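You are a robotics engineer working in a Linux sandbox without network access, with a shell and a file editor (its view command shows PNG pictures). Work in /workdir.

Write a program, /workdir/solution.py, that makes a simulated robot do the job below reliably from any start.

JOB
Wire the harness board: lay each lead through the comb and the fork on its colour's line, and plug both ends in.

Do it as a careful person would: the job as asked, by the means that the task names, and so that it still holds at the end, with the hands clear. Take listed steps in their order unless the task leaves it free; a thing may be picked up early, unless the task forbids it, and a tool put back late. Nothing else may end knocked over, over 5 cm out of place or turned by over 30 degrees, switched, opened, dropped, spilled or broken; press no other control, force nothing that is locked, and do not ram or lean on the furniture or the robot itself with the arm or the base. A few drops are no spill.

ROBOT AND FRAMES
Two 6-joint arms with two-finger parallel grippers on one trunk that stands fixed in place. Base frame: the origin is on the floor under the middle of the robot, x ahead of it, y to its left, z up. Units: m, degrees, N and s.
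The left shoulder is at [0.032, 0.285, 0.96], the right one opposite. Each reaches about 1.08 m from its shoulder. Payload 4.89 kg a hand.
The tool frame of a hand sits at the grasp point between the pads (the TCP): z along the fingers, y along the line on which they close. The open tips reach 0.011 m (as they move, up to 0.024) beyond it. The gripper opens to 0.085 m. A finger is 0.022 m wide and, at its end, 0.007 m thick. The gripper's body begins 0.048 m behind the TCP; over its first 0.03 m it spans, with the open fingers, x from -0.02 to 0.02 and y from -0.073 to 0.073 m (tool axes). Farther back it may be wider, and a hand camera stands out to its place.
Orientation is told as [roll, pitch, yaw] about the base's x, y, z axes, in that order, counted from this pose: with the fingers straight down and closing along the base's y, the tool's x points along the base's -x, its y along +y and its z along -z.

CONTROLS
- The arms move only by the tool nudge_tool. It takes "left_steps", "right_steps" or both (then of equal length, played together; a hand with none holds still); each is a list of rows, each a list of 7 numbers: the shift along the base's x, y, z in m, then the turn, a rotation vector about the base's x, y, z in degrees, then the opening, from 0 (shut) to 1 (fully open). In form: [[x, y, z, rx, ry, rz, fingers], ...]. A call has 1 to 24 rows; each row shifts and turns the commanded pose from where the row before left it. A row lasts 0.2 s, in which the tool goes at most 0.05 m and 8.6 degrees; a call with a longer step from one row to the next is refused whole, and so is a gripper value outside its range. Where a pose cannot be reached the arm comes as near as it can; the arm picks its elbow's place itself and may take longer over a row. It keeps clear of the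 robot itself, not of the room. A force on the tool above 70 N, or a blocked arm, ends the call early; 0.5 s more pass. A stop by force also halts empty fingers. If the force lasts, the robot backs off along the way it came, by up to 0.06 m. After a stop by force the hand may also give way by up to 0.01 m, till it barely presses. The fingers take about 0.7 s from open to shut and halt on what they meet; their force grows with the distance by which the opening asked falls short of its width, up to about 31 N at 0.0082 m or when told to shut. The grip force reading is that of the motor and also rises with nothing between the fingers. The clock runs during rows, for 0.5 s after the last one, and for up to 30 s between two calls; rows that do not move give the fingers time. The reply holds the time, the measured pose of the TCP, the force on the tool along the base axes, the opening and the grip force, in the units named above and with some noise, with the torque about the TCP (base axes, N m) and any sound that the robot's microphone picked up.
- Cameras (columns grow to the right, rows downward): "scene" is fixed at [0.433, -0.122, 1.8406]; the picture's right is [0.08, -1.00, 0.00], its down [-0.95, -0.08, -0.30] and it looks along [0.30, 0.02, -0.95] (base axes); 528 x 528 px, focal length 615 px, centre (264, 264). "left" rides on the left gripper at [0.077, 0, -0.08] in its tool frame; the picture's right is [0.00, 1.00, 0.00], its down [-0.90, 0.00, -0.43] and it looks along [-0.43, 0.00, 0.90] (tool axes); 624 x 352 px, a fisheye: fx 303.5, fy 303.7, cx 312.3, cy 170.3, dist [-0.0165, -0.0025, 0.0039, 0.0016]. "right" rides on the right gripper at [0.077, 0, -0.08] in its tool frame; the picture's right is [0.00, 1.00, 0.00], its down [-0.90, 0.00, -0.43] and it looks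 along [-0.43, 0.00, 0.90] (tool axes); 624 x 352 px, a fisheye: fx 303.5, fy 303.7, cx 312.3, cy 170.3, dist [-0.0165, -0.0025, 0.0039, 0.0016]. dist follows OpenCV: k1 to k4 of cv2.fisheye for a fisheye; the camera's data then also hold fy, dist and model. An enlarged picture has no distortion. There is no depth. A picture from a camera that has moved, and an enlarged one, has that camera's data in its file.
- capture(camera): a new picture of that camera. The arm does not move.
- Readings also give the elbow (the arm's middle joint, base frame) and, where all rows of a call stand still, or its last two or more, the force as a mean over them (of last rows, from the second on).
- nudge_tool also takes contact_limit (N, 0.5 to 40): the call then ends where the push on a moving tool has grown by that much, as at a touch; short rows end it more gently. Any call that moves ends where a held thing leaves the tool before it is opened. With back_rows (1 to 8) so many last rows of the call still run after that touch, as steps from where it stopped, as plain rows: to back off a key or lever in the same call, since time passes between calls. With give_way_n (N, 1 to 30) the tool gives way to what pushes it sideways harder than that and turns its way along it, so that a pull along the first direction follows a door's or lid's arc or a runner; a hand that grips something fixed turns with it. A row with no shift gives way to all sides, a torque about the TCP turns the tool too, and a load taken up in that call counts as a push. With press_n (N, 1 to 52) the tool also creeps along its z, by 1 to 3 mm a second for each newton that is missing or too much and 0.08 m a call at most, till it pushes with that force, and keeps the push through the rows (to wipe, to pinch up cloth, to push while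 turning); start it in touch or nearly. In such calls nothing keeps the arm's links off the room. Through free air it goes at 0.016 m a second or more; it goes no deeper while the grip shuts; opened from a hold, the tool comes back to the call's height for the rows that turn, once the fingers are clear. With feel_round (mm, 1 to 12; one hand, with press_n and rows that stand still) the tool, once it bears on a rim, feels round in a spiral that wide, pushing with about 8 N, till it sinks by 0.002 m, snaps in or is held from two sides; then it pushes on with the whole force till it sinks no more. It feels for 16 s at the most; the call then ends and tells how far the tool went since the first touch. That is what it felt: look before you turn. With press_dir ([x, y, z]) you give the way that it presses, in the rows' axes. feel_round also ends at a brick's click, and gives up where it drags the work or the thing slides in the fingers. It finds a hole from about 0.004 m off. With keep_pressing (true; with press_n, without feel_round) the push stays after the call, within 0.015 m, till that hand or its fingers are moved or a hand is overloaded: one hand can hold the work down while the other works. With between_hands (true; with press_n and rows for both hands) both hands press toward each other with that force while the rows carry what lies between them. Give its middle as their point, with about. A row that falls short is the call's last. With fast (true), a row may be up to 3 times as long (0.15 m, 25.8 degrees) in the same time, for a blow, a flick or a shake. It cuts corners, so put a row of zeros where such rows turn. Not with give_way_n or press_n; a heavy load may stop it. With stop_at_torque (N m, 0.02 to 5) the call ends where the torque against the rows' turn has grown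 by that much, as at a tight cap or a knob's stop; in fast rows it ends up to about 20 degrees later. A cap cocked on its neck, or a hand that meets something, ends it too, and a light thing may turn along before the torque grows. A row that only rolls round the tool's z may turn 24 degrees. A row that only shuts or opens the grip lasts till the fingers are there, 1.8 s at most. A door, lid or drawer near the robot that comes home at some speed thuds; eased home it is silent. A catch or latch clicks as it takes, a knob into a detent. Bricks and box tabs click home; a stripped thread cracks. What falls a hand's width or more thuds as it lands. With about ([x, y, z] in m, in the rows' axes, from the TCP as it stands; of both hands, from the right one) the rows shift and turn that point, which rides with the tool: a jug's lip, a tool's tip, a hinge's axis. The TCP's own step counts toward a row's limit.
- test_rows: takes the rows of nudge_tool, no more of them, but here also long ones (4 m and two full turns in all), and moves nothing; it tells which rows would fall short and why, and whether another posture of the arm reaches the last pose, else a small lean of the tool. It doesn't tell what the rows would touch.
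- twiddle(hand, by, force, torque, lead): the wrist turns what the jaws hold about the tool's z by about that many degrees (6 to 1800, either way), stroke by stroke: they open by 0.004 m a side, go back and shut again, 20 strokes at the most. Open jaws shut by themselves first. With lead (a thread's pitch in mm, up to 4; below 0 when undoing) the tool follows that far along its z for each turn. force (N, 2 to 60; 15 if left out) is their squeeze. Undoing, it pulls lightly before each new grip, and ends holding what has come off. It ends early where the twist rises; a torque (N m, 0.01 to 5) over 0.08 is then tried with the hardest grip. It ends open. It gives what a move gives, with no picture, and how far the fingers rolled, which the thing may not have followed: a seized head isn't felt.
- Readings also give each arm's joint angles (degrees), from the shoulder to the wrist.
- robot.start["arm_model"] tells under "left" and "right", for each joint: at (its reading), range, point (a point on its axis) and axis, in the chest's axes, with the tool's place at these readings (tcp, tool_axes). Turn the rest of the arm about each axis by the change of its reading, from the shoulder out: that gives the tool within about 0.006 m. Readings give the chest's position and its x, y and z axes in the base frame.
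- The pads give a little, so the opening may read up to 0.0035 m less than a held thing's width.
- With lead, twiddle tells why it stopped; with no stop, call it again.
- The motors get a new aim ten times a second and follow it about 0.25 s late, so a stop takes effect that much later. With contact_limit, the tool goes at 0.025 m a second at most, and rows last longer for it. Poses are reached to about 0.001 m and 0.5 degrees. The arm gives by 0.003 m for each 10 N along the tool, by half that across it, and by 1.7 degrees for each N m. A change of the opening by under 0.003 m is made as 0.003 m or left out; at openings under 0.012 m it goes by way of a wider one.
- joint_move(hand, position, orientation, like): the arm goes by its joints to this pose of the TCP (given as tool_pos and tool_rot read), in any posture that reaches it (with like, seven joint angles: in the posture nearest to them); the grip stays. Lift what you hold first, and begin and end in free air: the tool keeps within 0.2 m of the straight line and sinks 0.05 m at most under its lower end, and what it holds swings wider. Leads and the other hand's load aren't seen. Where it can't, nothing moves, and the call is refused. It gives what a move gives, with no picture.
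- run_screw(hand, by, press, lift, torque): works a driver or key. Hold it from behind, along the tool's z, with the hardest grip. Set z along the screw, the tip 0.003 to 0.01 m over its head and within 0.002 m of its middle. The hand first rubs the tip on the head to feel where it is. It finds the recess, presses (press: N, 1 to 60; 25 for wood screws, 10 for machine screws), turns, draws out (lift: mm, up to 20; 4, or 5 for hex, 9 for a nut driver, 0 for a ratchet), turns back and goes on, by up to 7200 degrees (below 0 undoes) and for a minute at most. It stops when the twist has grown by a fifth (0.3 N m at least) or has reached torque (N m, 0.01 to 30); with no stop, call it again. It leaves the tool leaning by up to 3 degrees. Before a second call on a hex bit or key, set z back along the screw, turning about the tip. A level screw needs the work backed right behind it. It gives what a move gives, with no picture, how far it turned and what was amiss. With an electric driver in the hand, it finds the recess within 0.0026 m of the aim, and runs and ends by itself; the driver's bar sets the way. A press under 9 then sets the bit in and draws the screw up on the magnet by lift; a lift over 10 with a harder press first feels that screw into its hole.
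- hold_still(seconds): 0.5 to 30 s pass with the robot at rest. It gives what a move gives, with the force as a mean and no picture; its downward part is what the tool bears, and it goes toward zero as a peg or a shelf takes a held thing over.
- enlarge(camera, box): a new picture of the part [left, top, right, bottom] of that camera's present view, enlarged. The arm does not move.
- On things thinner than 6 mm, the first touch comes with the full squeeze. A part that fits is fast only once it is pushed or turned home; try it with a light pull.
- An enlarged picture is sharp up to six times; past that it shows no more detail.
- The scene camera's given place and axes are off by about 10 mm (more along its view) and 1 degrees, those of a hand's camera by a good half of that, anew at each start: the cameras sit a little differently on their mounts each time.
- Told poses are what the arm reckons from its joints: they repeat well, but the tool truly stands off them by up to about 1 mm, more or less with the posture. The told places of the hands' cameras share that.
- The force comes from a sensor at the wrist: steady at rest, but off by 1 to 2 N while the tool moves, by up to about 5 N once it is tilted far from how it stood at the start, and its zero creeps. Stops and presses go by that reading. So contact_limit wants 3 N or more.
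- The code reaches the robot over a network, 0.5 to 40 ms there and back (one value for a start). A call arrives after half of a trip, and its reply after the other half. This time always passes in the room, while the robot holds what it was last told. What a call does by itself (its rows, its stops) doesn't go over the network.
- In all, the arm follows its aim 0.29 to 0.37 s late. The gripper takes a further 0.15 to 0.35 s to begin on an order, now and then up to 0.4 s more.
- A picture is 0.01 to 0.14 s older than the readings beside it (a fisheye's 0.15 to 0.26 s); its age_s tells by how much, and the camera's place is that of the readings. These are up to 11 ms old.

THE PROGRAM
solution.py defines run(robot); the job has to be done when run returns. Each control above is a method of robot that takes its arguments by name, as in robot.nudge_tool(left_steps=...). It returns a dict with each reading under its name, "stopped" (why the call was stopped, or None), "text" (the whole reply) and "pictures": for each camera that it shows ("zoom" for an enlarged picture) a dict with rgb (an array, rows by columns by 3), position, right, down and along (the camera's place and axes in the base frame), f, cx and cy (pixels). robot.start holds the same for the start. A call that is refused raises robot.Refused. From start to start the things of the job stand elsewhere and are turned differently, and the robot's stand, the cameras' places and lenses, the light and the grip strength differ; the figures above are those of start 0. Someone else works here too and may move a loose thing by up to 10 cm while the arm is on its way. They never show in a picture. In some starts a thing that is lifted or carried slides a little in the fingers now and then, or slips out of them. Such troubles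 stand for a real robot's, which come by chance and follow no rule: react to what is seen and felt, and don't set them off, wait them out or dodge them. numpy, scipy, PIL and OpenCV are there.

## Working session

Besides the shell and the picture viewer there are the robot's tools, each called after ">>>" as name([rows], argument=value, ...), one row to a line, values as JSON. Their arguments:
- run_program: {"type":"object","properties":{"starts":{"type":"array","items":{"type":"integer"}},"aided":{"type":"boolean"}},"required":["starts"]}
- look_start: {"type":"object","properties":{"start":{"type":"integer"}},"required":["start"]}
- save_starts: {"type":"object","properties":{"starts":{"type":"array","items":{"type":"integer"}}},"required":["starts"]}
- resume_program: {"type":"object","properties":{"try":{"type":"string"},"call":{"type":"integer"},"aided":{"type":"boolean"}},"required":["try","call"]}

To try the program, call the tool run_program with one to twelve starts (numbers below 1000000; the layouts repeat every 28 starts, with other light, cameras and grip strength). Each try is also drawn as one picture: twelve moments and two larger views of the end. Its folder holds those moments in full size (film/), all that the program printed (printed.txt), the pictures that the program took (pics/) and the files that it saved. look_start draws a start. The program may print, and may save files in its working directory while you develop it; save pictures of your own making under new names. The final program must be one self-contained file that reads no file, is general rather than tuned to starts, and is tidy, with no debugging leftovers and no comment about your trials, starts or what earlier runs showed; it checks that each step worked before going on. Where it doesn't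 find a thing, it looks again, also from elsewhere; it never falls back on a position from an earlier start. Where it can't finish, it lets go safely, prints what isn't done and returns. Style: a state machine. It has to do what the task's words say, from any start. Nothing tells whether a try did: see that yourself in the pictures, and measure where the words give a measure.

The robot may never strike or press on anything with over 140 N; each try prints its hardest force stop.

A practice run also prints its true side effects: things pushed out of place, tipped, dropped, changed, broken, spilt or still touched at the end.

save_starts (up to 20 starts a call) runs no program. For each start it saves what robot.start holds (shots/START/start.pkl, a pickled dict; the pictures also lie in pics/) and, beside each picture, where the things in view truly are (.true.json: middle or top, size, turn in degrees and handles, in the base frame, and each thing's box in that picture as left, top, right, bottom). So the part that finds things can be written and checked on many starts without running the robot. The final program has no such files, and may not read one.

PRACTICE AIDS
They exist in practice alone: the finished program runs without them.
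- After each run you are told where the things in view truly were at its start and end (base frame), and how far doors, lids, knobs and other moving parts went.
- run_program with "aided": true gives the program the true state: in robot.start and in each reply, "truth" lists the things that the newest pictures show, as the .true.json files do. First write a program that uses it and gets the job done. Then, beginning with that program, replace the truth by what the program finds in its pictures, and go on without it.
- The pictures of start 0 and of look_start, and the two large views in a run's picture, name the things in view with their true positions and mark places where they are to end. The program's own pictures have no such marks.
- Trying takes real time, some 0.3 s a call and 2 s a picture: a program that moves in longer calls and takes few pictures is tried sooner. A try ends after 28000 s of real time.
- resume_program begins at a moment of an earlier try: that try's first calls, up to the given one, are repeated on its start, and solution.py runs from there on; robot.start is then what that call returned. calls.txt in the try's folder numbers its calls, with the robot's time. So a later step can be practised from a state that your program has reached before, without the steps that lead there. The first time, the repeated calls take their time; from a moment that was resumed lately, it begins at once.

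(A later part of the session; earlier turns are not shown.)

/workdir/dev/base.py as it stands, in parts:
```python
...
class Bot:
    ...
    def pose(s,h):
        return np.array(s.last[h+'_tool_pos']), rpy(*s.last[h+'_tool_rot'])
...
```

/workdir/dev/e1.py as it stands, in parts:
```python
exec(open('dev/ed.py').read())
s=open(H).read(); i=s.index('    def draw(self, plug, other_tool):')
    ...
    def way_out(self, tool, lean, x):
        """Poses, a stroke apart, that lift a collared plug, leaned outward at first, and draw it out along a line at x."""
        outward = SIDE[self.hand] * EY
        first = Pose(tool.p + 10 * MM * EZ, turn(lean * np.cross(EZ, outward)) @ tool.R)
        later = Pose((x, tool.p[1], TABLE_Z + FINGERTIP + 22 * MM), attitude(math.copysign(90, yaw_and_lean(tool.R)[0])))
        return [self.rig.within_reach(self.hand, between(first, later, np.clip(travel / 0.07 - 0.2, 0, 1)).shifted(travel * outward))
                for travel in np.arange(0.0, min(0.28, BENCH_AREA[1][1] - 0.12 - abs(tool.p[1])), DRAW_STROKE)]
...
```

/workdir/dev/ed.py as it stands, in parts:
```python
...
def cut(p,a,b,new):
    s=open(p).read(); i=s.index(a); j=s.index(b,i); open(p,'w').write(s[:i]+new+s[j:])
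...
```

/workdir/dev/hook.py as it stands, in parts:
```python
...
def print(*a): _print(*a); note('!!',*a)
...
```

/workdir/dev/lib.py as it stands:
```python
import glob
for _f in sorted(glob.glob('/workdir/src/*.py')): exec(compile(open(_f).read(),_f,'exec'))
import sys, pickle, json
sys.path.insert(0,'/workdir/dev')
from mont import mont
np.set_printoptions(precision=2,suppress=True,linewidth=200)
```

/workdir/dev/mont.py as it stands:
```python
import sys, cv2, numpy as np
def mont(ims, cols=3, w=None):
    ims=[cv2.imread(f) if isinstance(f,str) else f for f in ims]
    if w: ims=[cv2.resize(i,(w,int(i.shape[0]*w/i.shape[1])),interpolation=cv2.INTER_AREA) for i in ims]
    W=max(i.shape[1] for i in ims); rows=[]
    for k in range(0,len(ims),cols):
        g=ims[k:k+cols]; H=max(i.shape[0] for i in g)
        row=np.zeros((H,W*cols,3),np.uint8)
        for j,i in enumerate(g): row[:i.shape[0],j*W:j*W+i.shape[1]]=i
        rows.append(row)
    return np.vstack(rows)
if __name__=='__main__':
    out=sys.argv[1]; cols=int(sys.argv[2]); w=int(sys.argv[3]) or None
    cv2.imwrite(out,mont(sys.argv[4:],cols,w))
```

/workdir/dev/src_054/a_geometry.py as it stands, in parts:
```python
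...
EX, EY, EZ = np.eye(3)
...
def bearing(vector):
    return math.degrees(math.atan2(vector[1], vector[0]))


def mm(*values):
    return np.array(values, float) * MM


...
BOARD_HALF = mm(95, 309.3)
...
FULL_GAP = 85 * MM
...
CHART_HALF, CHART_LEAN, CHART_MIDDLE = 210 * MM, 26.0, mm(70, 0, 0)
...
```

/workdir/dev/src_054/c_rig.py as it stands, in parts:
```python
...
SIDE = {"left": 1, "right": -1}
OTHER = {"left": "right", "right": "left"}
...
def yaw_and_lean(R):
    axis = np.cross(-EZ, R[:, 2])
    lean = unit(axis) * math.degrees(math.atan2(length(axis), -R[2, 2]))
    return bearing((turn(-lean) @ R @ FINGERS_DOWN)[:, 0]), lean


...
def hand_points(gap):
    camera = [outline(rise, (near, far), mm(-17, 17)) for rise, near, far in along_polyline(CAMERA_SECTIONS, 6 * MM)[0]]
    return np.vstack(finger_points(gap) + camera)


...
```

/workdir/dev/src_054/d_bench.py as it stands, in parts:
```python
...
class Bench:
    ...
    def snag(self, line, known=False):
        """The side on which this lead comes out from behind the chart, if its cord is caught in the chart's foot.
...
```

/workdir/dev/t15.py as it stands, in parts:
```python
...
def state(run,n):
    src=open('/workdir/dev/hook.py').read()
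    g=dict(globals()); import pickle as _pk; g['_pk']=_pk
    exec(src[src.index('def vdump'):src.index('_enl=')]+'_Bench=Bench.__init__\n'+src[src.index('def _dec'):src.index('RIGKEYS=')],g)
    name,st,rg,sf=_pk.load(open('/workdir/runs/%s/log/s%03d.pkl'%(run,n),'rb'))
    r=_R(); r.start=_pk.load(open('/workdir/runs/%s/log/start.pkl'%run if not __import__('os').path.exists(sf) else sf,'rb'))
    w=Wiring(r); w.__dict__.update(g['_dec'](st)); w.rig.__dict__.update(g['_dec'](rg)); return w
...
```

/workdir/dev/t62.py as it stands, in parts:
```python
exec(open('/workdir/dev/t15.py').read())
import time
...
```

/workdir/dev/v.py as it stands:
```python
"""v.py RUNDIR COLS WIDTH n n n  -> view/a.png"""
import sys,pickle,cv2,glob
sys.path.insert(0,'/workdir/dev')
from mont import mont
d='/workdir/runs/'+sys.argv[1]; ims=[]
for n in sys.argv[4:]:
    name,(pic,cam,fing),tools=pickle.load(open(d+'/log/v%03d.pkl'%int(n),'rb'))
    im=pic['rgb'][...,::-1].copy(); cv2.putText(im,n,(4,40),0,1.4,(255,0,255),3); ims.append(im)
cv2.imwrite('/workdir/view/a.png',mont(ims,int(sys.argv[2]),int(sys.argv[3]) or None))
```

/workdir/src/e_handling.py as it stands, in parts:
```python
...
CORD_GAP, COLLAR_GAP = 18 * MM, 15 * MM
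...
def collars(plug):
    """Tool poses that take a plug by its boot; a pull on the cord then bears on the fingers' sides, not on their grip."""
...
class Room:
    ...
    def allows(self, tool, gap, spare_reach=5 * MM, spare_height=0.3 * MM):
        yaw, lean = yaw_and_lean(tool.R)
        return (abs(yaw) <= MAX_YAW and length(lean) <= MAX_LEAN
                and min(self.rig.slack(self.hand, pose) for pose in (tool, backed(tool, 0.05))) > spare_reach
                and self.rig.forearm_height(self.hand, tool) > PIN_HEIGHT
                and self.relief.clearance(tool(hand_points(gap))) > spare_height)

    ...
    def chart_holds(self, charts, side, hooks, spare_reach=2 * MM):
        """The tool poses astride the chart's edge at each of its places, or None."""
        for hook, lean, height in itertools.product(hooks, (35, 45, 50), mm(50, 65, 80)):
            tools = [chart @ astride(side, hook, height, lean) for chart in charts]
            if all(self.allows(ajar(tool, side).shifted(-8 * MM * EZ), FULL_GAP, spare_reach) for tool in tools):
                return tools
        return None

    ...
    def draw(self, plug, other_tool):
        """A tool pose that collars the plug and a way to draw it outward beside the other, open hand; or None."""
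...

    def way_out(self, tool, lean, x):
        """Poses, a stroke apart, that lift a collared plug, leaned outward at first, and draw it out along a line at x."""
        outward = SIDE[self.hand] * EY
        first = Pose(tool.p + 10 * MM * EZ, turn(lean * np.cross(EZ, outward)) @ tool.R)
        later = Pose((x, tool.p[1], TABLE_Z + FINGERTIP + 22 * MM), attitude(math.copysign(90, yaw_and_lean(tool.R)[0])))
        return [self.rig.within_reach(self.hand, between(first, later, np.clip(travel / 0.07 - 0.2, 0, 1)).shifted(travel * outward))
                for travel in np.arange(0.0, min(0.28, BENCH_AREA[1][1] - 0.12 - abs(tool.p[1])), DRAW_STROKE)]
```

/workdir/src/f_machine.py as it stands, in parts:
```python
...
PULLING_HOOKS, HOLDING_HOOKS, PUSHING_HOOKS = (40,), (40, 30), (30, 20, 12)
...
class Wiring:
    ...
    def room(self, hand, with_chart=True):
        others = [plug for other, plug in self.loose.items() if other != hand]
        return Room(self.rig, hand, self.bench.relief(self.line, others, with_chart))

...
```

```bash
cd /workdir; cat > dev/t65.py <<'E'
exec(open('/workdir/dev/t15.py').read())
for run,n in (('055_start3',278),('055_start3',297),('055_start3',341),('055_start227',267),('055_start227',286),('055_start31',311),('055_start3',524)):
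    w=state(run,n); hand=w.bench.snag(w.line,True)
    plug=w.loose[hand]; room=w.room(hand); far=w.room(OTHER[hand],with_chart=False)
    stops=far.chart_holds([w.bench.chart],hand,HOLDING_HOOKS)
    print(run,n,hand,(plug.p*1e3).round(),round(bearing(plug.R[:,1])),'corner',(w.bench.chart(SIDE[hand]*CHART_HALF*EY)*1e3).round(),'stop',stops and (stops[0].p*1e3).round(),stops and yaw_and_lean(stops[0].R))
    if not stops: continue
    fence = KDTree(stops[0](hand_points(FULL_GAP)))
    holds=[t for t in collars(plug) if room.allows(t,COLLAR_GAP)]
    print('   holds',len(holds), 'plan',bool(room.draw(plug,stops[0])))
    res=collections.Counter()
    best=[]
    for lean, tool, x in itertools.product((0, 12, 24), holds, BOARD_HALF[0] + mm(10, 20, 32)):
        way=room.way_out(tool,lean,x)
        f=[fence.query(p(hand_points(COLLAR_GAP)))[0].min() for p in way]; a=[room.allows(p,COLLAR_GAP) for p in way]
        best.append((min(f),int(np.argmin(f)),a.count(False),a.index(False) if False in a else -1,lean,round(x*1e3),round(yaw_and_lean(tool.R)[0])))
    best.sort(reverse=True); print('   ',[(round(b[0]*1e3,1),)+b[1:] for b in best[:6]])
    print('   ',[(round(b[0]*1e3,1),)+b[1:] for b in best if b[2]==0][:6])
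E
python3 dev/t65.py
```

```text
055_start3 278 left [123. 151.  -5.] 94 corner [110.  72. -12.] stop [138.  44.  41.] (-11.466373708782024, array([ -6.96, -34.3 ,   0.  ]))
   holds 16 plan False
    [(np.float64(9.7), 0, 0, -1, 24, 127, -86), (np.float64(9.7), 0, 0, -1, 24, 115, -86), (np.float64(9.7), 0, 0, -1, 24, 105, -86), (np.float64(9.7), 0, 0, -1, 24, 127, 94), (np.float64(9.7), 0, 0, -1, 24, 115, 94), (np.float64(9.7), 0, 0, -1, 24, 105, 94)]
    [(np.float64(9.7), 0, 0, -1, 24, 127, -86), (np.float64(9.7), 0, 0, -1, 24, 115, -86), (np.float64(9.7), 0, 0, -1, 24, 105, -86), (np.float64(9.7), 0, 0, -1, 24, 127, 94), (np.float64(9.7), 0, 0, -1, 24, 115, 94), (np.float64(9.7), 0, 0, -1, 24, 105, 94)]
055_start3 297 left [139. 154.  -4.] 86 corner [109.  72. -12.] stop [137.  44.  41.] (-11.279673202130523, array([ -6.85, -34.32,   0.  ]))
   holds 6 plan False
    [(np.float64(12.4), 0, 2, 0, 24, 127, -98), (np.float64(12.4), 0, 2, 0, 24, 115, 82), (np.float64(12.4), 0, 2, 0, 24, 115, -98), (np.float64(12.4), 0, 2, 0, 24, 105, 82), (np.float64(12.4), 0, 2, 0, 24, 105, -98), (np.float64(12.3), 9, 2, 0, 24, 127, 82)]
    [(np.float64(6.2), 0, 0, -1, 12, 127, -98), (np.float64(6.2), 0, 0, -1, 12, 115, -98), (np.float64(6.2), 0, 0, -1, 12, 105, -98), (np.float64(6.2), 0, 0, -1, 12, 127, 82), (np.float64(6.2), 0, 0, -1, 12, 115, 82), (np.float64(6.2), 0, 0, -1, 12, 105, 82)]
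055_start3 341 left [151. 156.  -3.] 82 corner [110.  75. -12.] stop [138.  47.  41.] (-11.65271526946711, array([ -7.07, -34.28,   0.  ]))
   holds 0 plan False
    []
    []
055_start227 267 left [121. 144.  -4.] 94 corner [109.  65. -12.] stop [137.  37.  41.] (-11.134401085558213, array([ -6.76, -34.34,   0.  ]))
   holds 16 plan False
    [(np.float64(9.5), 0, 0, -1, 24, 127, 94), (np.float64(9.5), 0, 0, -1, 24, 115, 94), (np.float64(9.5), 0, 0, -1, 24, 105, 94), (np.float64(9.5), 0, 0, -1, 24, 127, -86), (np.float64(9.5), 0, 0, -1, 24, 115, -86), (np.float64(9.5), 0, 0, -1, 24, 105, -86)]
    [(np.float64(9.5), 0, 0, -1, 24, 127, 94), (np.float64(9.5), 0, 0, -1, 24, 115, 94), (np.float64(9.5), 0, 0, -1, 24, 105, 94), (np.float64(9.5), 0, 0, -1, 24, 127, -86), (np.float64(9.5), 0, 0, -1, 24, 115, -86), (np.float64(9.5), 0, 0, -1, 24, 105, -86)]
055_start227 286 left [139. 148.  -4.] 85 corner [110.  67. -12.] stop [138.  39.  41.] (-11.445016478117195, array([ -6.94, -34.3 ,   0.  ]))
   holds 12 plan False
    [(np.float64(10.3), 0, 2, 0, 24, 127, 80), (np.float64(10.3), 0, 2, 0, 24, 127, -100), (np.float64(10.3), 0, 2, 0, 24, 115, 80), (np.float64(10.3), 0, 2, 0, 24, 115, -100), (np.float64(10.3), 0, 2, 0, 24, 105, 80), (np.float64(10.3), 0, 2, 0, 24, 105, -100)]
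    [(np.float64(10.0), 0, 0, -1, 24, 127, 82), (np.float64(10.0), 0, 0, -1, 24, 127, -98), (np.float64(10.0), 0, 0, -1, 24, 115, 82), (np.float64(10.0), 0, 0, -1, 24, 115, -98), (np.float64(10.0), 0, 0, -1, 24, 105, 82), (np.float64(10.0), 0, 0, -1, 24, 105, -98)]
055_start31 311 left [123. 143.  -4.] 95 corner [112.  59. -12.] stop [141.  32.  41.] (-9.812689045018297, array([ -5.96, -34.49,   0.  ]))
   holds 16 plan True
    [(np.float64(12.2), 0, 0, -1, 24, 127, 95), (np.float64(12.2), 0, 0, -1, 24, 115, 95), (np.float64(12.2), 0, 0, -1, 24, 105, 95), (np.float64(12.2), 0, 0, -1, 24, 127, -85), (np.float64(12.2), 0, 0, -1, 24, 115, -85), (np.float64(12.2), 0, 0, -1, 24, 105, -85)]
    [(np.float64(12.2), 0, 0, -1, 24, 127, 95), (np.float64(12.2), 0, 0, -1, 24, 115, 95), (np.float64(12.2), 0, 0, -1, 24, 105, 95), (np.float64(12.2), 0, 0, -1, 24, 127, -85), (np.float64(12.2), 0, 0, -1, 24, 115, -85), (np.float64(12.2), 0, 0, -1, 24, 105, -85)]
055_start3 524 left [138. 162.  -5.] 88 corner [114.  85. -12.] stop [141.  56.  41.] (-12.696483428249838, array([ -7.69, -34.14,   0.  ]))
   holds 10 plan True
    [(np.float64(10.1), 0, 0, -1, 24, 127, 86), (np.float64(10.1), 0, 0, -1, 24, 127, -94), (np.float64(10.1), 0, 0, -1, 24, 115, 86), (np.float64(10.1), 0, 0, -1, 24, 115, -94), (np.float64(10.1), 0, 0, -1, 24, 105, 86), (np.float64(10.1), 0, 0, -1, 24, 105, -94)]
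    [(np.float64(10.1), 0, 0, -1, 24, 127, 86), (np.float64(10.1), 0, 0, -1, 24, 127, -94), (np.float64(10.1), 0, 0, -1, 24, 115, 86), (np.float64(10.1), 0, 0, -1, 24, 115, -94), (np.float64(10.1), 0, 0, -1, 24, 105, 86), (np.float64(10.1), 0, 0, -1, 24, 105, -94)]
```

```bash
cd /workdir; sed -n '/n311 .*draw_out/,/n345 .*survey/p' runs/055_start31/out.txt | cut -c1-200; sed -n '/n357 .*draw_out/,/n377 .*survey/p' runs/055_start31/out.txt | cut -c1-200
```

```text
== n311 t502 draw_out red
       mv n312 l [124.5 129.9  30.2] err [0.2 0.3 1.1] F [-0.4  1.1 -0.4] gap 14.9
     n313 stopped in row 7 (left hand): the force on the tool changed by as much as was asked; the c | None
       mv n313 l [125.1 122.4  15.6] err [0.  1.8 2.1] F [-0.3  0.2  1.1] gap 14.9
       mv n314 l [125.1 122.4  15.5] err [ 0.   0.  -0.1] F [-0.8  1.3 -0.1] gap 7.3
       mv n315 l [125.3 121.7  24.8] err [0.3 0.6 0.4] F [-1.   1.4  0.5] gap 6.9
       mv n316 r [103.7  50.3  98.9] err [ 0.6 -0.1  0.3] F [1.  0.9 0.2] gap 84.8
       mv n317 r [141.9  43.2  41.5] err [-0.8 -0.3  0.3] F [ 0.8  1.1 -0.9] gap 84.8
       mv n318 l [125.  129.9  24.3] err [-0.  -1.2 -0.1] F [-0.2 -0.3 -0.3] gap 6.9
       mv n319 l [122.7 138.1  24.9] err [-0.6 -3.  -0.3] F [ 1.1 -5.4 -1.1] gap 6.9
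       mv n320 l [120.3 145.8  25.5] err [-0.1 -5.3 -1.1] F [  1.9 -11.1  -1.2] gap 6.9
       mv n321 l [117.6 154.3  26.5] err [-0.1 -6.8 -1.4] F [  3.4 -14.8  -1.5] gap 6.9
       mv n322 l [115.1 162.6  28.5] err [ 0.3 -8.5 -0.8] F [  4.5 -17.1  -1.3] gap 6.9
       mv n323 l [112.7 175.   30.2] err [ 0.8 -6.1 -0.5] F [  3.1 -13.7  -1. ] gap 6.9
       mv n324 l [109.7 185.1  30.6] err [ 0.6 -6.  -1.4] F [  3.  -13.4  -1.2] gap 6.9
       mv n325 l [106.6 194.1  33.6] err [ 0.4 -7.   0.2] F [  4.1 -14.4  -0.1] gap 6.9
       mv n326 l [106.  201.9  35.4] err [ 1.  -9.2  1.4] F [  5.1 -19.6   1.6] gap 6.9
       mv n327 l [105.7 210.8  35.4] err [  0.7 -10.3   1.4] F [  4.1 -21.1   2.7] gap 6.9
       mv n328 l [105.8 221.7  33.6] err [ 0.8 -9.4 -0.4] F [  4.4 -20.8  -0.6] gap 6.9
       mv n329 l [105.4 231.5  33.5] err [ 0.4 -9.6 -0.5] F [  3.9 -20.6  -1.1] gap 6.9
       mv n330 l [105.9 241.   33.4] err [  0.9 -10.1  -0.6] F [  4.  -20.7  -0.7] gap 6.9
       mv n331 l [105.8 250.2  33.9] err [  0.8 -10.9  -0.1] F [  4.5 -23.2  -1. ] gap 6.9
       mv n332 l [105.8 259.1  33.3] err [  0.8 -12.   -0.7] F [  4.9 -24.4  -0.9] gap 7.3
       mv n333 l [105.5 268.   33.3] err [  0.5 -13.1  -0.7] F [  5.2 -27.1  -0.3] gap 7.3
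       mv n334 l [105.8 277.8  33.4] err [  0.8 -13.3  -0.6] F [  5.  -29.6  -1.1] gap 7.3
       mv n335 l [105.6 289.4  33. ] err [  0.6 -11.7  -1. ] F [  3.7 -24.9  -1.7] gap 8.9
       mv n336 l [105.  298.   32.4] err [ -0.  -13.1  -1.6] F [  4.3 -27.7  -1.9] gap 8.9
       mv n337 l [105.3 307.6  32.2] err [  0.3 -13.5  -1.8] F [  5.  -29.7  -2. ] gap 8.9
       mv n338 l [105.2 316.4  32.3] err [  0.2 -14.7  -1.7] F [  4.8 -31.4  -2.4] gap 8.9
       mv n339 l [105.6 325.1  32.2] err [  0.6 -16.   -1.8] F [  4.7 -32.8  -2.2] gap 8.9
       mv n340 l [104.8 335.2  32. ] err [ -0.2 -15.9  -2. ] F [  4.8 -35.1  -2.8] gap 8.9
       mv n341 l [105.4 290.4  29.8] err [ 0.6 -0.3 -2.2] F [-0.3  0.3 -0.5] gap 8.9
       mv n342 r [103.3  62.2 140.2] err [ 0.1 -0.2  0.5] F [ 0.6  1.  -0.7] gap 84.8
       mv n343 l [126.5 291.3  16.2] err [-0.5  0.6  0.2] F [-0.6  0.3 -0. ] gap 8.9
       mv n344 l [126.5 291.1  16.2] err [-0.  -0.2 -0. ] F [-0.6  0.1 -0.2] gap 18.2
       mv n345 l [126.9 291.9  85.6] err [ 0.4 -0.1  0.6] F [-0.2  1.2 -0.3] gap 18.5
!! red: the cord has not come out of the chart's foot
== n345 t575 recover red
== n345 t575 survey red
== n357 t584 draw_out red
       mv n358 l [126.9 285.5  29.2] err [0.1 0.3 0.2] F [-0.1  0.7  0.3] gap 15.2
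     n359 stopped in row 7 (left hand): the force on the tool changed by as much as was asked; the c | None
       mv n359 l [127.2 285.4  13.5] err [0.4 0.2 2.5] F [-0.4  0.2  0.4] gap 15.2
       mv n360 l [127.2 285.4  13.6] err [-0.  -0.   0.1] F [-0.3  0.3  0.2] gap 8.3
       mv n361 l [126.8 285.7  22.1] err [-0.   0.5  0.1] F [-0.4  0.6 -0.5] gap 8.3
       mv n362 r [94.1 58.7 99.1] err [-0.6  0.7  0.5] F [ 1.1 -0.1 -0.4] gap 85.1
       mv n363 r [134.5  48.9  41.6] err [ 0.4 -1.4  0.4] F [ 1.   1.2 -0.1] gap 85.1
       mv n364 l [126.5 295.   21.8] err [-0.3 -0.2 -0.2] F [-0.4 -1.7 -0.6] gap 8.3
       mv n365 l [123.9 302.8  22.5] err [-1.  -2.4 -0.5] F [-0.4 -7.7 -0.9] gap 8.3
       mv n366 l [121.  313.3  23.9] err [-0.8 -1.9 -0.8] F [-0.2 -7.1 -0.8] gap 8.3
       mv n367 l [118.1 324.8  26.2] err [-0.6 -0.4 -0.2] F [-0.1  0.3 -0.3] gap 8.3
       mv n368 l [114.9 335.2  27. ] err [-0.7  0.  -1.1] F [-0.3  0.4 -0.9] gap 8.3
       mv n369 l [111.7 345.2  29.3] err [-0.8  0.  -0.5] F [-0.3  0.2 -0.3] gap 8.3
       mv n370 l [108.9 355.5  30.9] err [-0.5  0.3 -0.7] F [-0.3  0.2 -0.2] gap 8.3
       mv n371 l [104.9 365.1  32.1] err [-1.3 -0.1 -1.2] F [-0.6 -0.3 -0.4] gap 8.3
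       mv n372 l [104.5 375.3  33. ] err [-0.5  0.1 -1. ] F [ 0.1  0.4 -0.5] gap 8.3
       mv n373 l [103.5 374.7  31.8] err [-1.   0.5 -1.2] F [ 0.1  0.3 -0.3] gap 8.3
       mv n374 r [ 97.1  68.7 140.1] err [0.4 0.1 0. ] F [ 0.6  0.9 -0.5] gap 85.1
       mv n375 l [126.7 373.8  16. ] err [-0.3 -0.4  0. ] F [-0.4  0.6 -0.4] gap 8.3
       mv n376 l [126.7 373.8  16. ] err [0. 0. 0.] F [-0.5  0.6  0.1] gap 18.2
       mv n377 l [127.  374.2  84.7] err [ 0.2  0.3 -0.3] F [-0.9  0.4 -0. ] gap 18.2
== n377 t627 survey red
```

```bash
cd /workdir; sed -n '/n416 .*look/,$p' runs/055_start31/out.txt | grep -v 'mv n' | cut -c1-200; echo; sed -n '/n406 .*look/,$p' runs/055_start229/out.txt | grep -v 'mv n' | cut -c1-200; ls runs/055_start229/log | tail -40 | tr '\n' ' '
```

```text
== n416 t683 look red
     best_plug_fit n418 [128.4 398.2  -3.3   3.    0.1  -6. ] share 0.91
     best_plug_fit n419 [ 116.1  -79.5   -4.8   -1.1    0.9 -175.8] share 1.00
== n419 t688 relocate red
     n421 stopped in row 7 (right hand): the force on the tool changed by as much as was asked; the  | None
     n424 stopped in row 6 (right hand): the force on the tool changed by as much as was asked; the  | None
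== n426 t703 look red
     best_plug_fit n428 [127.4 393.4  -3.4   3.2   0.   -5.4] share 0.91
     best_plug_fit n429 [ 82.1 -75.8   7.8   0.5  -4.4 179.4] share 0.91
== n429 t706 grasp red
== n433 t714 carry red
     best_plug_fit n434 [  0.6   3.5 -17.7   3.6   0.1  -0.1] share 1.00
     best_plug_fit n435 [ -0.9   4.  -18.3  -3.2  -0.1  -0. ] share 0.97
== n437 t723 plug_junction red
     best_plug_fit n438 [  0.7   3.8 -17.7   3.6   0.2  -0.2] share 1.00
     n440 stopped in row 14 (left hand): the force on the tool changed by as much as was asked; the  | snap
== n444 t733 lay_comb red
     best_plug_fit n445 [ -0.8   4.5 -18.2  -3.3  -0.1   0.1] share 1.00
     cord_offset n447 ch0 y75 19.1
     cord_offset n449 ch0 y75 5.1
     cord_offset n451 ch0 y75 2.1
     cord_offset n453 ch0 y75 0.6
== n453 t741 lay_fork red
     cord_offset n455 ch0 y-45 -7.1
     cord_offset n457 ch0 y-45 3.3
     cord_offset n459 ch0 y-45 -3.1
== n459 t747 lay_slack red
     cord_offset n463 ch0 y75 -8.5
     cord_offset n465 ch0 y75 5.7
     cord_offset n463 ch0 y75 1.3
     cord_offset n465 ch0 y75 2.9
     cord_offset n463 ch0 y-45 0.6
     cord_offset n465 ch0 y-45 -0.4
     cord_offset n463 ch0 y-45 -12.8
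     cord_offset n465 ch0 y-45 -8.6
     cord_offset n463 ch0 y75 -8.5
     cord_offset n467 ch0 y75 -1.0
     cord_offset n465 ch0 y75 5.7
     cord_offset n467 ch0 y75 -1.0
     cord_offset n463 ch0 y-45 0.6
     cord_offset n467 ch0 y-45 0.6
     cord_offset n465 ch0 y-45 -0.4
     cord_offset n467 ch0 y-45 0.6
     cord_offset n463 ch0 y75 -8.5
     cord_offset n469 ch0 y75 -16.4
     cord_offset n465 ch0 y75 5.7
     cord_offset n469 ch0 y75 -16.4
     cord_offset n465 ch0 y75 2.8
     cord_offset n469 ch0 y75 0.6
     cord_offset n467 ch0 y75 -1.0
     cord_offset n469 ch0 y75 -16.4
     cord_offset n467 ch0 y75 2.7
     cord_offset n469 ch0 y75 1.2
     cord_offset n463 ch0 y-45 0.6
     cord_offset n469 ch0 y-45 1.0
     cord_offset n465 ch0 y-45 -0.4
     cord_offset n469 ch0 y-45 1.0
     cord_offset n465 ch0 y-45 -8.6
     cord_offset n469 ch0 y-45 -15.3
     cord_offset n467 ch0 y-45 0.6
     cord_offset n469 ch0 y-45 1.0
     cord_offset n467 ch0 y-45 -9.3
     cord_offset n469 ch0 y-45 0.6
     cord_offset n463 ch0 y75 -8.5
     cord_offset n471 ch0 y75 13.7
     cord_offset n463 ch0 y75 1.7
     cord_offset n471 ch0 y75 4.1
     cord_offset n465 ch0 y75 5.7
     cord_offset n471 ch0 y75 13.7
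     cord_offset n467 ch0 y75 -1.0
     cord_offset n471 ch0 y75 13.7
     cord_offset n467 ch0 y75 2.6
     cord_offset n471 ch0 y75 4.3
     cord_offset n469 ch0 y75 -16.4
     cord_offset n471 ch0 y75 13.7
     cord_offset n469 ch0 y75 1.0
     cord_offset n471 ch0 y75 4.1
     cord_offset n463 ch0 y-45 0.6
     cord_offset n471 ch0 y-45 -3.7
     cord_offset n463 ch0 y-45 -12.8
     cord_offset n471 ch0 y-45 0.2
     cord_offset n465 ch0 y-45 -0.4
     cord_offset n471 ch0 y-45 -3.7
     cord_offset n467 ch0 y-45 0.6
     cord_offset n471 ch0 y-45 -3.7
     cord_offset n467 ch0 y-45 -10.2
     cord_offset n471 ch0 y-45 0.2
     cord_offset n469 ch0 y-45 1.0
     cord_offset n471 ch0 y-45 -3.7
     cord_offset n469 ch0 y-45 -15.3
     cord_offset n471 ch0 y-45 0.2
!! red: the cord has come out of a slot
== n471 t764 lay_comb red
ABORT

== n406 t597 look blue
     best_plug_fit n408 [140.8  33.7  -4.7  -0.3   0.8 -22.2] share 0.98
     best_plug_fit n409 [ 112.6 -445.2   -3.8    1.1   -1.4  148. ] share 0.91
== n409 t603 relocate blue
     n414 stopped in row 6 (left hand): the force on the tool changed by as much as was asked; the c | None
== n416 t619 look blue
     best_plug_fit n418 [ 112.4 -445.    -4.5   -0.6   -0.7  147.4] share 0.90
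     best_plug_fit n419 [82.9 55.3  7.3 -0.5  0.1  1.2] share 0.91
== n419 t623 grasp blue
== n423 t630 carry blue
     best_plug_fit n424 [ -0.4   4.4 -18.8  -0.3   0.    0. ] share 1.00
     best_plug_fit n425 [  0.4   4.2 -18.2  -0.1  -0.4   0.3] share 1.00
== n427 t642 plug_junction blue
     best_plug_fit n428 [ -0.2   4.4 -18.4  -0.4  -0.1   0.1] share 1.00
     n430 stopped in row 14 (left hand): the force on the tool changed by as much as was asked; the  | snap
== n434 t652 lay_comb blue
     best_plug_fit n435 [  0.    3.3 -17.9  -0.7  -0.5   0.4] share 0.92
     cord_offset n437 ch1 y75 4.1
     cord_offset n439 ch1 y75 1.1
     cord_offset n441 ch1 y75 1.7
== n441 t658 lay_fork blue
     cord_offset n443 ch1 y-110 28.4
     cord_offset n445 ch1 y-110 10.0
     cord_offset n447 ch1 y-110 -3.2
     cord_offset n449 ch1 y-110 0.6
     cord_offset n451 ch1 y-110 8.4
     cord_offset n454 ch1 y-110 -2.7
     cord_offset n456 ch1 y-110 -2.3
== n456 t672 lay_slack blue
     cord_offset n460 ch1 y75 0.2
     cord_offset n462 ch1 y75 -0.0
     cord_offset n460 ch1 y75 -0.0
     cord_offset n462 ch1 y75 -0.0
     cord_offset n460 ch1 y-110 None
     cord_offset n462 ch1 y-110 None
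     cord_offset n460 ch1 y-110 None
     cord_offset n464 ch1 y-110 None
     cord_offset n462 ch1 y-110 None
     cord_offset n464 ch1 y-110 None
     cord_offset n460 ch1 y-110 None
     cord_offset n466 ch1 y-110 None
     cord_offset n462 ch1 y-110 None
     cord_offset n466 ch1 y-110 None
     cord_offset n464 ch1 y-110 None
     cord_offset n466 ch1 y-110 None
     cord_offset n460 ch1 y-110 None
     cord_offset n468 ch1 y-110 None
     cord_offset n462 ch1 y-110 None
     cord_offset n468 ch1 y-110 None
     cord_offset n464 ch1 y-110 None
     cord_offset n468 ch1 y-110 None
     cord_offset n466 ch1 y-110 None
     cord_offset n468 ch1 y-110 None
!! blue: the cord has come out of a slot
== n468 t688 recover blue
     n469 stopped in row 6 (right hand): the force on the tool changed by as much as was asked; the  | None
!! while freeing the right hand: stopped in row 6 (right hand): the force on the tool changed by as much as was asked; the commanded pose now lies on the row's line, as far along as the tool got
     n470 stopped in row 1 (right hand): the force on the tool changed by as much as was asked; the  | None
== n472 t698 survey blue
   bench {'blue': ([[97, -267, -72]], 0.0)} chart [256.5  38.  -16.5] []
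== n482 t702 look blue
     best_plug_fit n484 [  86.7 -263.3   16.3  -79.8   -3.5 -137.7] share 0.66
     best_plug_fit n486 [  85.5 -256.9   26.3  -92.8    3.4 -124.3] share 1.00
== n486 t711 relocate blue
     n491 stopped in row 6 (right hand): the force on the tool changed by as much as was asked; the  | None
== n493 t726 look blue
     best_plug_fit n495 [ 142.4 -243.8   -4.3   -1.4    1.3 -175.8] share 0.91
== n495 t730 grasp blue
== n499 t738 lay_comb blue
     best_plug_fit n500 [  0.5   4.2 -18.6   0.    0.1  -0. ] share 1.00
     cord_offset n504 ch1 y75 3.6
     cord_offset n506 ch1 y75 2.3
== n506 t749 lay_fork blue
     cord_offset n508 ch1 y-110 24.4
     cord_offset n510 ch1 y-110 7.5
     cord_offset n512 ch1 y-110 0.3
     cord_offset n514 ch1 y-110 5.4
== n514 t757 lay_slack blue
     cord_offset n521 ch1 y75 2.1
     cord_offset n523 ch1 y75 1.6
     cord_offset n521 ch1 y75 1.9
     cord_offset n523 ch1 y75 1.7
     cord_offset n521 ch1 y-110 33.6
     cord_offset n523 ch1 y-110 55.8
     cord_offset n521 ch1 y-110 -26.1
     cord_offset n523 ch1 y-110 -38.5
     cord_offset n521 ch1 y-110 33.6
     cord_offset n525 ch1 y-110 45.3
     cord_offset n523 ch1 y-110 55.8
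     cord_offset n525 ch1 y-110 45.3
     cord_offset n521 ch1 y-110 33.6
     cord_offset n527 ch1 y-110 23.3
     cord_offset n523 ch1 y-110 55.8
     cord_offset n527 ch1 y-110 23.3
     cord_offset n523 ch1 y-110 -38.5
     cord_offset n527 ch1 y-110 -19.5
     cord_offset n525 ch1 y-110 45.3
     cord_offset n527 ch1 y-110 23.3
     cord_offset n525 ch1 y-110 -32.0
     cord_offset n527 ch1 y-110 -19.5
     cord_offset n521 ch1 y-110 33.6
     cord_offset n529 ch1 y-110 None
     cord_offset n523 ch1 y-110 55.8
     cord_offset n529 ch1 y-110 None
     cord_offset n525 ch1 y-110 45.3
     cord_offset n529 ch1 y-110 None
     cord_offset n527 ch1 y-110 23.3
     cord_offset n529 ch1 y-110 None
!! blue: the cord has come out of a slot
== n529 t786 lay_comb blue
ABORT
v435.pkl v437.pkl v439.pkl v441.pkl v443.pkl v445.pkl v447.pkl v449.pkl v451.pkl v454.pkl v456.pkl v460.pkl v462.pkl v464.pkl v466.pkl v468.pkl v474.pkl v475.pkl v476.pkl v477.pkl v478.pkl v479.pkl v480.pkl v481.pkl v482.pkl v484.pkl v486.pkl v495.pkl v500.pkl v504.pkl v506.pkl v508.pkl v510.pkl v512.pkl v514.pkl v521.pkl v523.pkl v525.pkl v527.pkl v529.pkl 
```

```bash
cd /workdir; python3 dev/v.py 055_start229 4 400 441 456 460 462 514 521 523 525; cp view/a.png view/b.png; python3 dev/v.py 055_start31 4 400 453 459 463 465 467 469 471
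```

```text
(no output)
```

View /workdir/view/b.png

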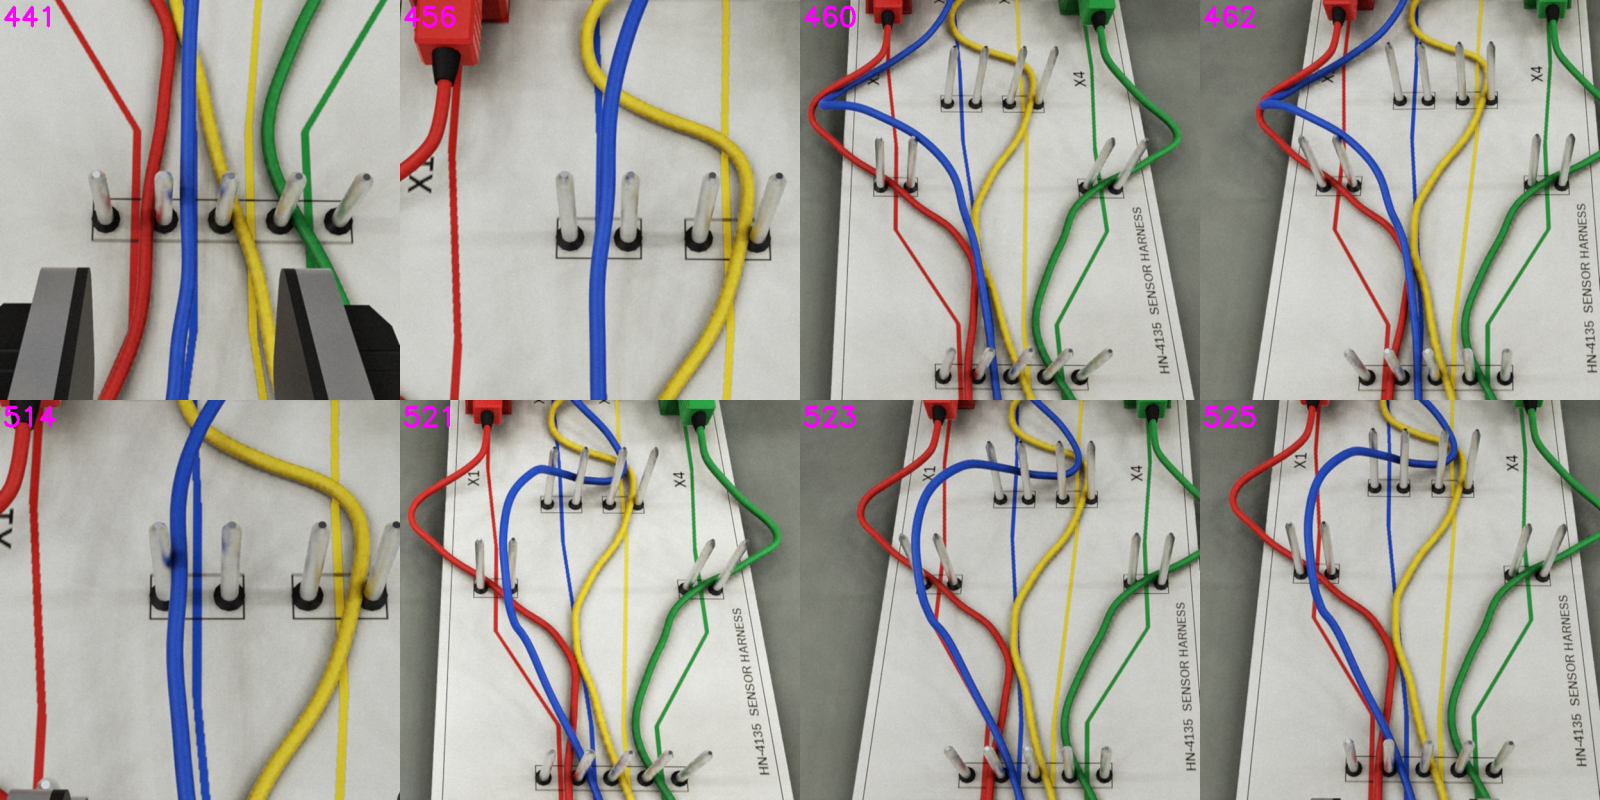

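View /workdir/view/a.png

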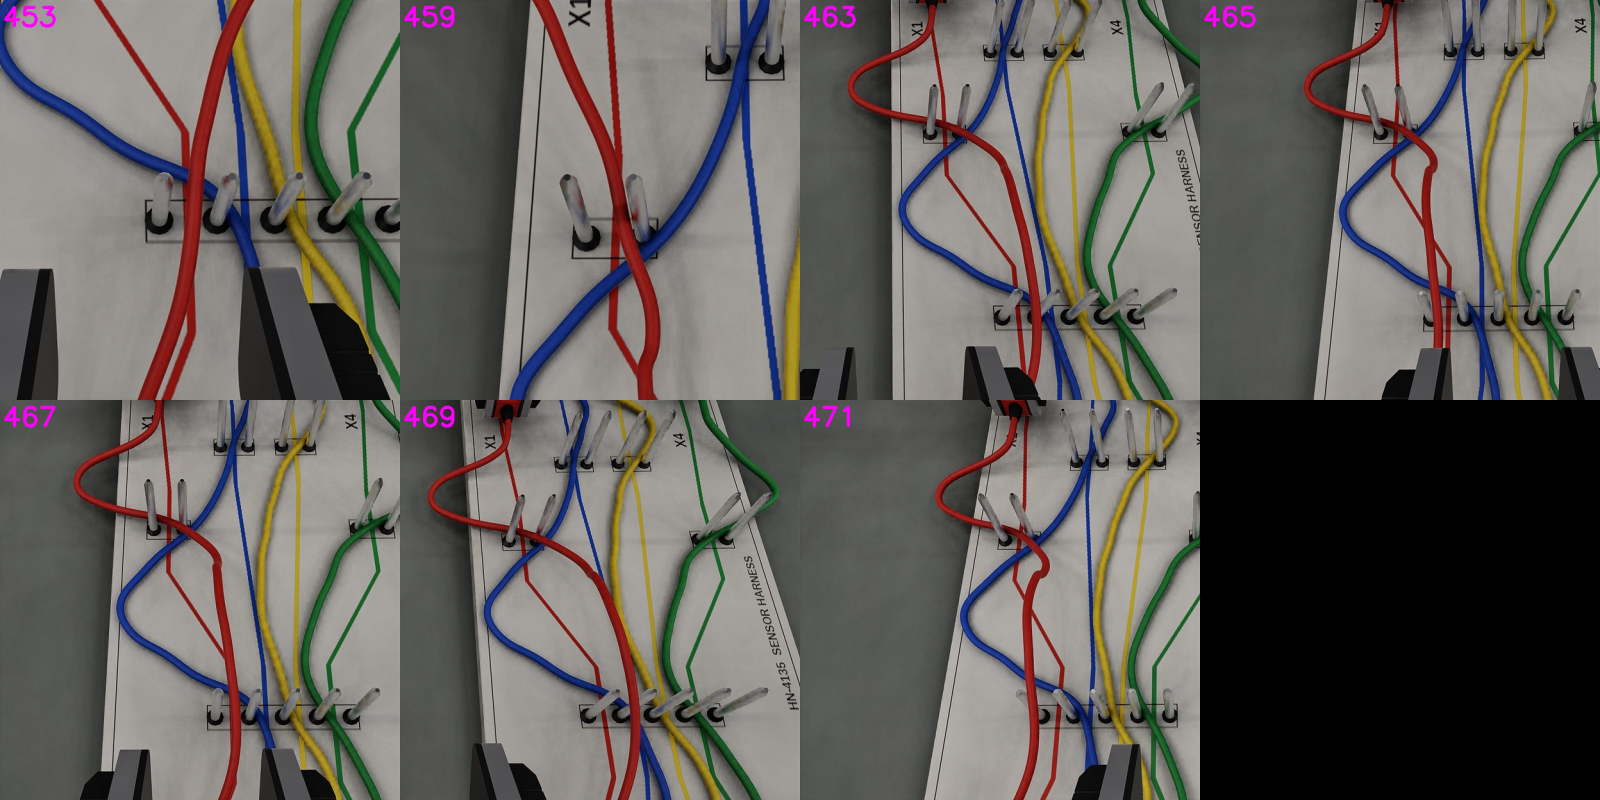

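```bash
cd /workdir; cat > dev/draws.py <<'E'
import sys,glob,re
for run in sorted(glob.glob('/workdir/runs/%s_start*'%sys.argv[1])):
    L=open(run+'/out.txt').read().split('\n'); i=0
    while i<len(L):
        if L[i].startswith('==') and 'draw_out' in L[i]:
            j=i+1; F=[]; pos=[]
            while j<len(L) and not L[j].startswith('=='): j+=1
            mv=[l for l in L[i:j] if ' mv n' in l]
            h=mv[0].split()[2]
            k=[n for n,l in enumerate(mv) if l.split()[2]!=h]
            if len(k)>=3:
                for l in mv[k[1]+1:k[2]-1]:
                    v=[float(x) for x in re.findall(r'-?\d+\.\d*',l)]
                    F.append(round((v[6]**2+v[7]**2+v[8]**2)**.5)); pos.append(round(v[1]))
            print(run.split('/')[-1],L[i].split()[1],h,pos[:1],pos[-1:],*F)
            i=j
        else: i+=1
E
python3 dev/draws.py 055; python3 dev/draws.py 052 | cut -c1-150
```

```text
055_start117 n218 r [-162] [-324] 6 7 10 6 8 15 19 12 13 15 18 1 0 1 0 1 1
055_start229 n218 r [-172] [-398] 5 7 10 9 14 19 16 15 22 25 28 29 31 26 25 28 28 30 30 30 32 32 33 36 38
055_start229 n266 r [-361] [-491] 1 2 4 8 13 18 21 23 22 1 1 1 1 1
055_start229 n364 r [-374] [-425] 1 1 1 1 1 2
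055_start3 n524 l [152] [422] 1 6 12 16 12 16 17 20 14 17 19 19 20 21 23 23 23 26 27 23 26 29 32 1 1 1 1 0
055_start3 n578 l [427] [478] 1 0 1 1 0 1
055_start31 n311 l [130] [335] 0 6 11 15 18 14 14 15 20 22 21 21 21 24 25 28 30 25 28 30 32 33 36
055_start31 n357 l [295] [375] 2 8 7 0 1 0 0 1 1
055_start5 n218 r [-165] [-286] 4 8 11 9 5 5 7 0 1 1 1 1 0
055_start59 n279 l [140] [410] 5 8 14 16 18 20 16 18 24 27 24 24 24 25 26 28 29 29 32 33 26 25 18 1 1 1 1 2
055_start59 n330 l [415] [465] 1 2 1 1 1 1
055_start87 n270 l [137] [333] 3 4 10 14 17 20 15 19 18 18 18 19 21 22 13 13 16 22 25 29 30 34
055_start87 n315 l [313] [363] 1 0 1 1 1 1
052_start115 n270 l [168] [258] 1 6 11 18 15 16 21 21 20 16 21
052_start115 n307 l [231] [401] 1 1 8 14 16 20 22 23 22 22 23 22 1 1 1 1 1 1
052_start117 n259 r [-183] [-312] 1 3 7 5 6 6 5 5 1 1 2 2 2 2
052_start117 n346 r [-322] [-382] 1 2 2 2 2 2 2
052_start117 n425 r [-389] [-449] 1 2 1 2 2 2 2
052_start143 n273 l [184] [254] 1 6 10 17 18 20 20 21 22
052_start143 n308 l [231] [300] 0 5 11 18 23 25 24 24 28
052_start143 n358 l [213] [362] 1 4 8 12 18 21 15 16 21 24 1 1 1 1 1 2
052_start145 n219 r [-202] [-294] 1 2 9 15 14 17 19 15 13 17 21
052_start145 n256 r [-268] [-328] 1 2 2 1 1 2 2
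052_start145 n318 r [-254] [-363] 1 2 7 12 15 11 0 0 1 1 1 0
052_start171 n277 l [162] [244] 1 6 11 16 19 21 20 19 19 23
052_start171 n333 l [229] [297] 2 6 11 18 8 9 17 22 26
052_start171 n368 l [264] [387] 0 1 8 12 10 15 20 26 28 27 25 30 33 1
052_start171 n404 l [319] [447] 3 2 4 5 9 13 16 17 2 2 2 2 2 2
052_start199 n314 l [165] [257] 3 5 9 14 22 19 18 17 15 15 20
052_start199 n352 l [230] [440] 1 2 8 15 21 24 21 24 23 17 22 18 15 21 27 33 1 1 1 1 1 1
052_start201 n233 r [-193] [-286] 1 2 6 7 10 9 10 9 12 19 24
052_start201 n267 r [-250] [-410] 1 3 8 11 15 18 15 11 10 9 10 1 1 1 1 1 1
052_start31 n278 l [155] [236] 1 3 9 3 10 20 17 24 1
052_start33 n212 r [-194] [-326] 1 4 11 16 16 10 13 14 1 1 1 1 1 1
052_start87 n284 l [182] [253] 1 4 8 15 16 15 14 2
```

```bash
cd /workdir; cat dev/ed.py; cp -r src dev/src_055; cat > /tmp/e.py <<'E'
exec(open('dev/ed.py').read())
cut(H,'''        for lean, tool, x in itertools.product((0, 12, 24), holds''','''    def way_out''','''        for spare, lean, tool, x in itertools.product(mm(10, 4), (0, 12, 24), holds, BOARD_HALF[0] + mm(10, 20, 32)):
            way = self.way_out(tool, lean, x)
            if len(way) > 8 and all(fence.query(pose(hand_points(COLLAR_GAP)))[0].min() > spare
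                                    and self.allows(pose, COLLAR_GAP) for pose in way):
                return tool, way
        return None

''')
E
python3 /tmp/e.py; sed -n '/def draw(/,$p' src/e_handling.py; grep -n "def lies_in" -A28 src/b_vision.py; grep -n "def cord_offset" -A28 src/b_vision.py
```

```text
def sub(p,a,b,n=1):
    s=open(p).read(); assert s.count(a)>=1,(p,a); open(p,'w').write(s.replace(a,b) if n==0 else s.replace(a,b,n))
def cut(p,a,b,new):
    s=open(p).read(); i=s.index(a); j=s.index(b,i); open(p,'w').write(s[:i]+new+s[j:])
G='src/a_geometry.py'; V='src/b_vision.py'; R='src/c_rig.py'; B='src/d_bench.py'; H='src/e_handling.py'; M='src/f_machine.py'; D='dev/hook.py'
    def draw(self, plug, other_tool):
        """A tool pose that collars the plug and a way to draw it outward beside the other, open hand; or None."""
        fence = KDTree(other_tool(hand_points(FULL_GAP)))
        holds = [tool for tool in collars(plug) if self.allows(tool, COLLAR_GAP)]
        for spare, lean, tool, x in itertools.product(mm(10, 4), (0, 12, 24), holds, BOARD_HALF[0] + mm(10, 20, 32)):
            way = self.way_out(tool, lean, x)
            if len(way) > 8 and all(fence.query(pose(hand_points(COLLAR_GAP)))[0].min() > spare
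                                    and self.allows(pose, COLLAR_GAP) for pose in way):
                return tool, way
        return None

    def way_out(self, tool, lean, x):
        """Poses, a stroke apart, that lift a collared plug, leaned outward at first, and draw it out along a line at x."""
        outward = SIDE[self.hand] * EY
        first = Pose(tool.p + 10 * MM * EZ, turn(lean * np.cross(EZ, outward)) @ tool.R)
        later = Pose((x, tool.p[1], TABLE_Z + FINGERTIP + 22 * MM), attitude(math.copysign(90, yaw_and_lean(tool.R)[0])))
        return [self.rig.within_reach(self.hand, between(first, later, np.clip(travel / 0.07 - 0.2, 0, 1)).shifted(travel * outward))
                for travel in np.arange(0.0, min(0.28, BENCH_AREA[1][1] - 0.12 - abs(tool.p[1])), DRAW_STROKE)]
490:def lies_in(a, b, channel, gate, top):
491-    """Whether two views from places side by side show the cord between the gate's pins, below the top."""
492-    height, baseline = CORD_RADIUS, a.camera.p[0] - b.camera.p[0]
493-    for _ in range(2):
494-        offsets = [cord_offset(view, channel, gate, height) for view in (a, b)]
495-        if None in offsets or abs(baseline) < 70 * MM:
496-            return False
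497-        share = baseline / (baseline - offsets[0] + offsets[1])
498-        cord = a.camera.p + share * (gate + (offsets[0], 0.0, height) - a.camera.p)
499-        height = np.clip(cord[2], 0.0, PIN_HEIGHT)
500-    return abs(cord[0] - gate[0]) < SLOT_PITCH / 2 and abs(cord[2]) < top
477:def cord_offset(view, channel, gate, height):
478-    """How far along x from the gate's middle the cord seems to pass at this height, or None.
479-
480-    The printed line has the cord's colour but is too thin to hold the disc.
481-    """
482-    plan = Plan([view], gate - mm(60, 10, 0), gate + mm(60, 10, 0), height, 0.2 * MM)
483-    radius = 1.5 * MM * (1 - height / view.camera.p[2])
484-    cord = morph(morph(plan.masks[channel], cv2.MORPH_CLOSE, 3), cv2.MORPH_OPEN, radius / plan.cell)
485-    labels, count = ndimage.label(cord[:, cord.shape[1] // 2])
486-    offsets = [plan.points[labels == label, 0, 0].mean() - gate[0] for label in range(1, count + 1)]
487-    return min(offsets, key=abs, default=None)
488-
489-
490-def lies_in(a, b, channel, gate, top):
491-    """Whether two views from places side by side show the cord between the gate's pins, below the top."""
492-    height, baseline = CORD_RADIUS, a.camera.p[0] - b.camera.p[0]
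493-    for _ in range(2):
494-        offsets = [cord_offset(view, channel, gate, height) for view in (a, b)]
495-        if None in offsets or abs(baseline) < 70 * MM:
496-            return False
497-        share = baseline / (baseline - offsets[0] + offsets[1])
498-        cord = a.camera.p + share * (gate + (offsets[0], 0.0, height) - a.camera.p)
499-        height = np.clip(cord[2], 0.0, PIN_HEIGHT)
500-    return abs(cord[0] - gate[0]) < SLOT_PITCH / 2 and abs(cord[2]) < top
```

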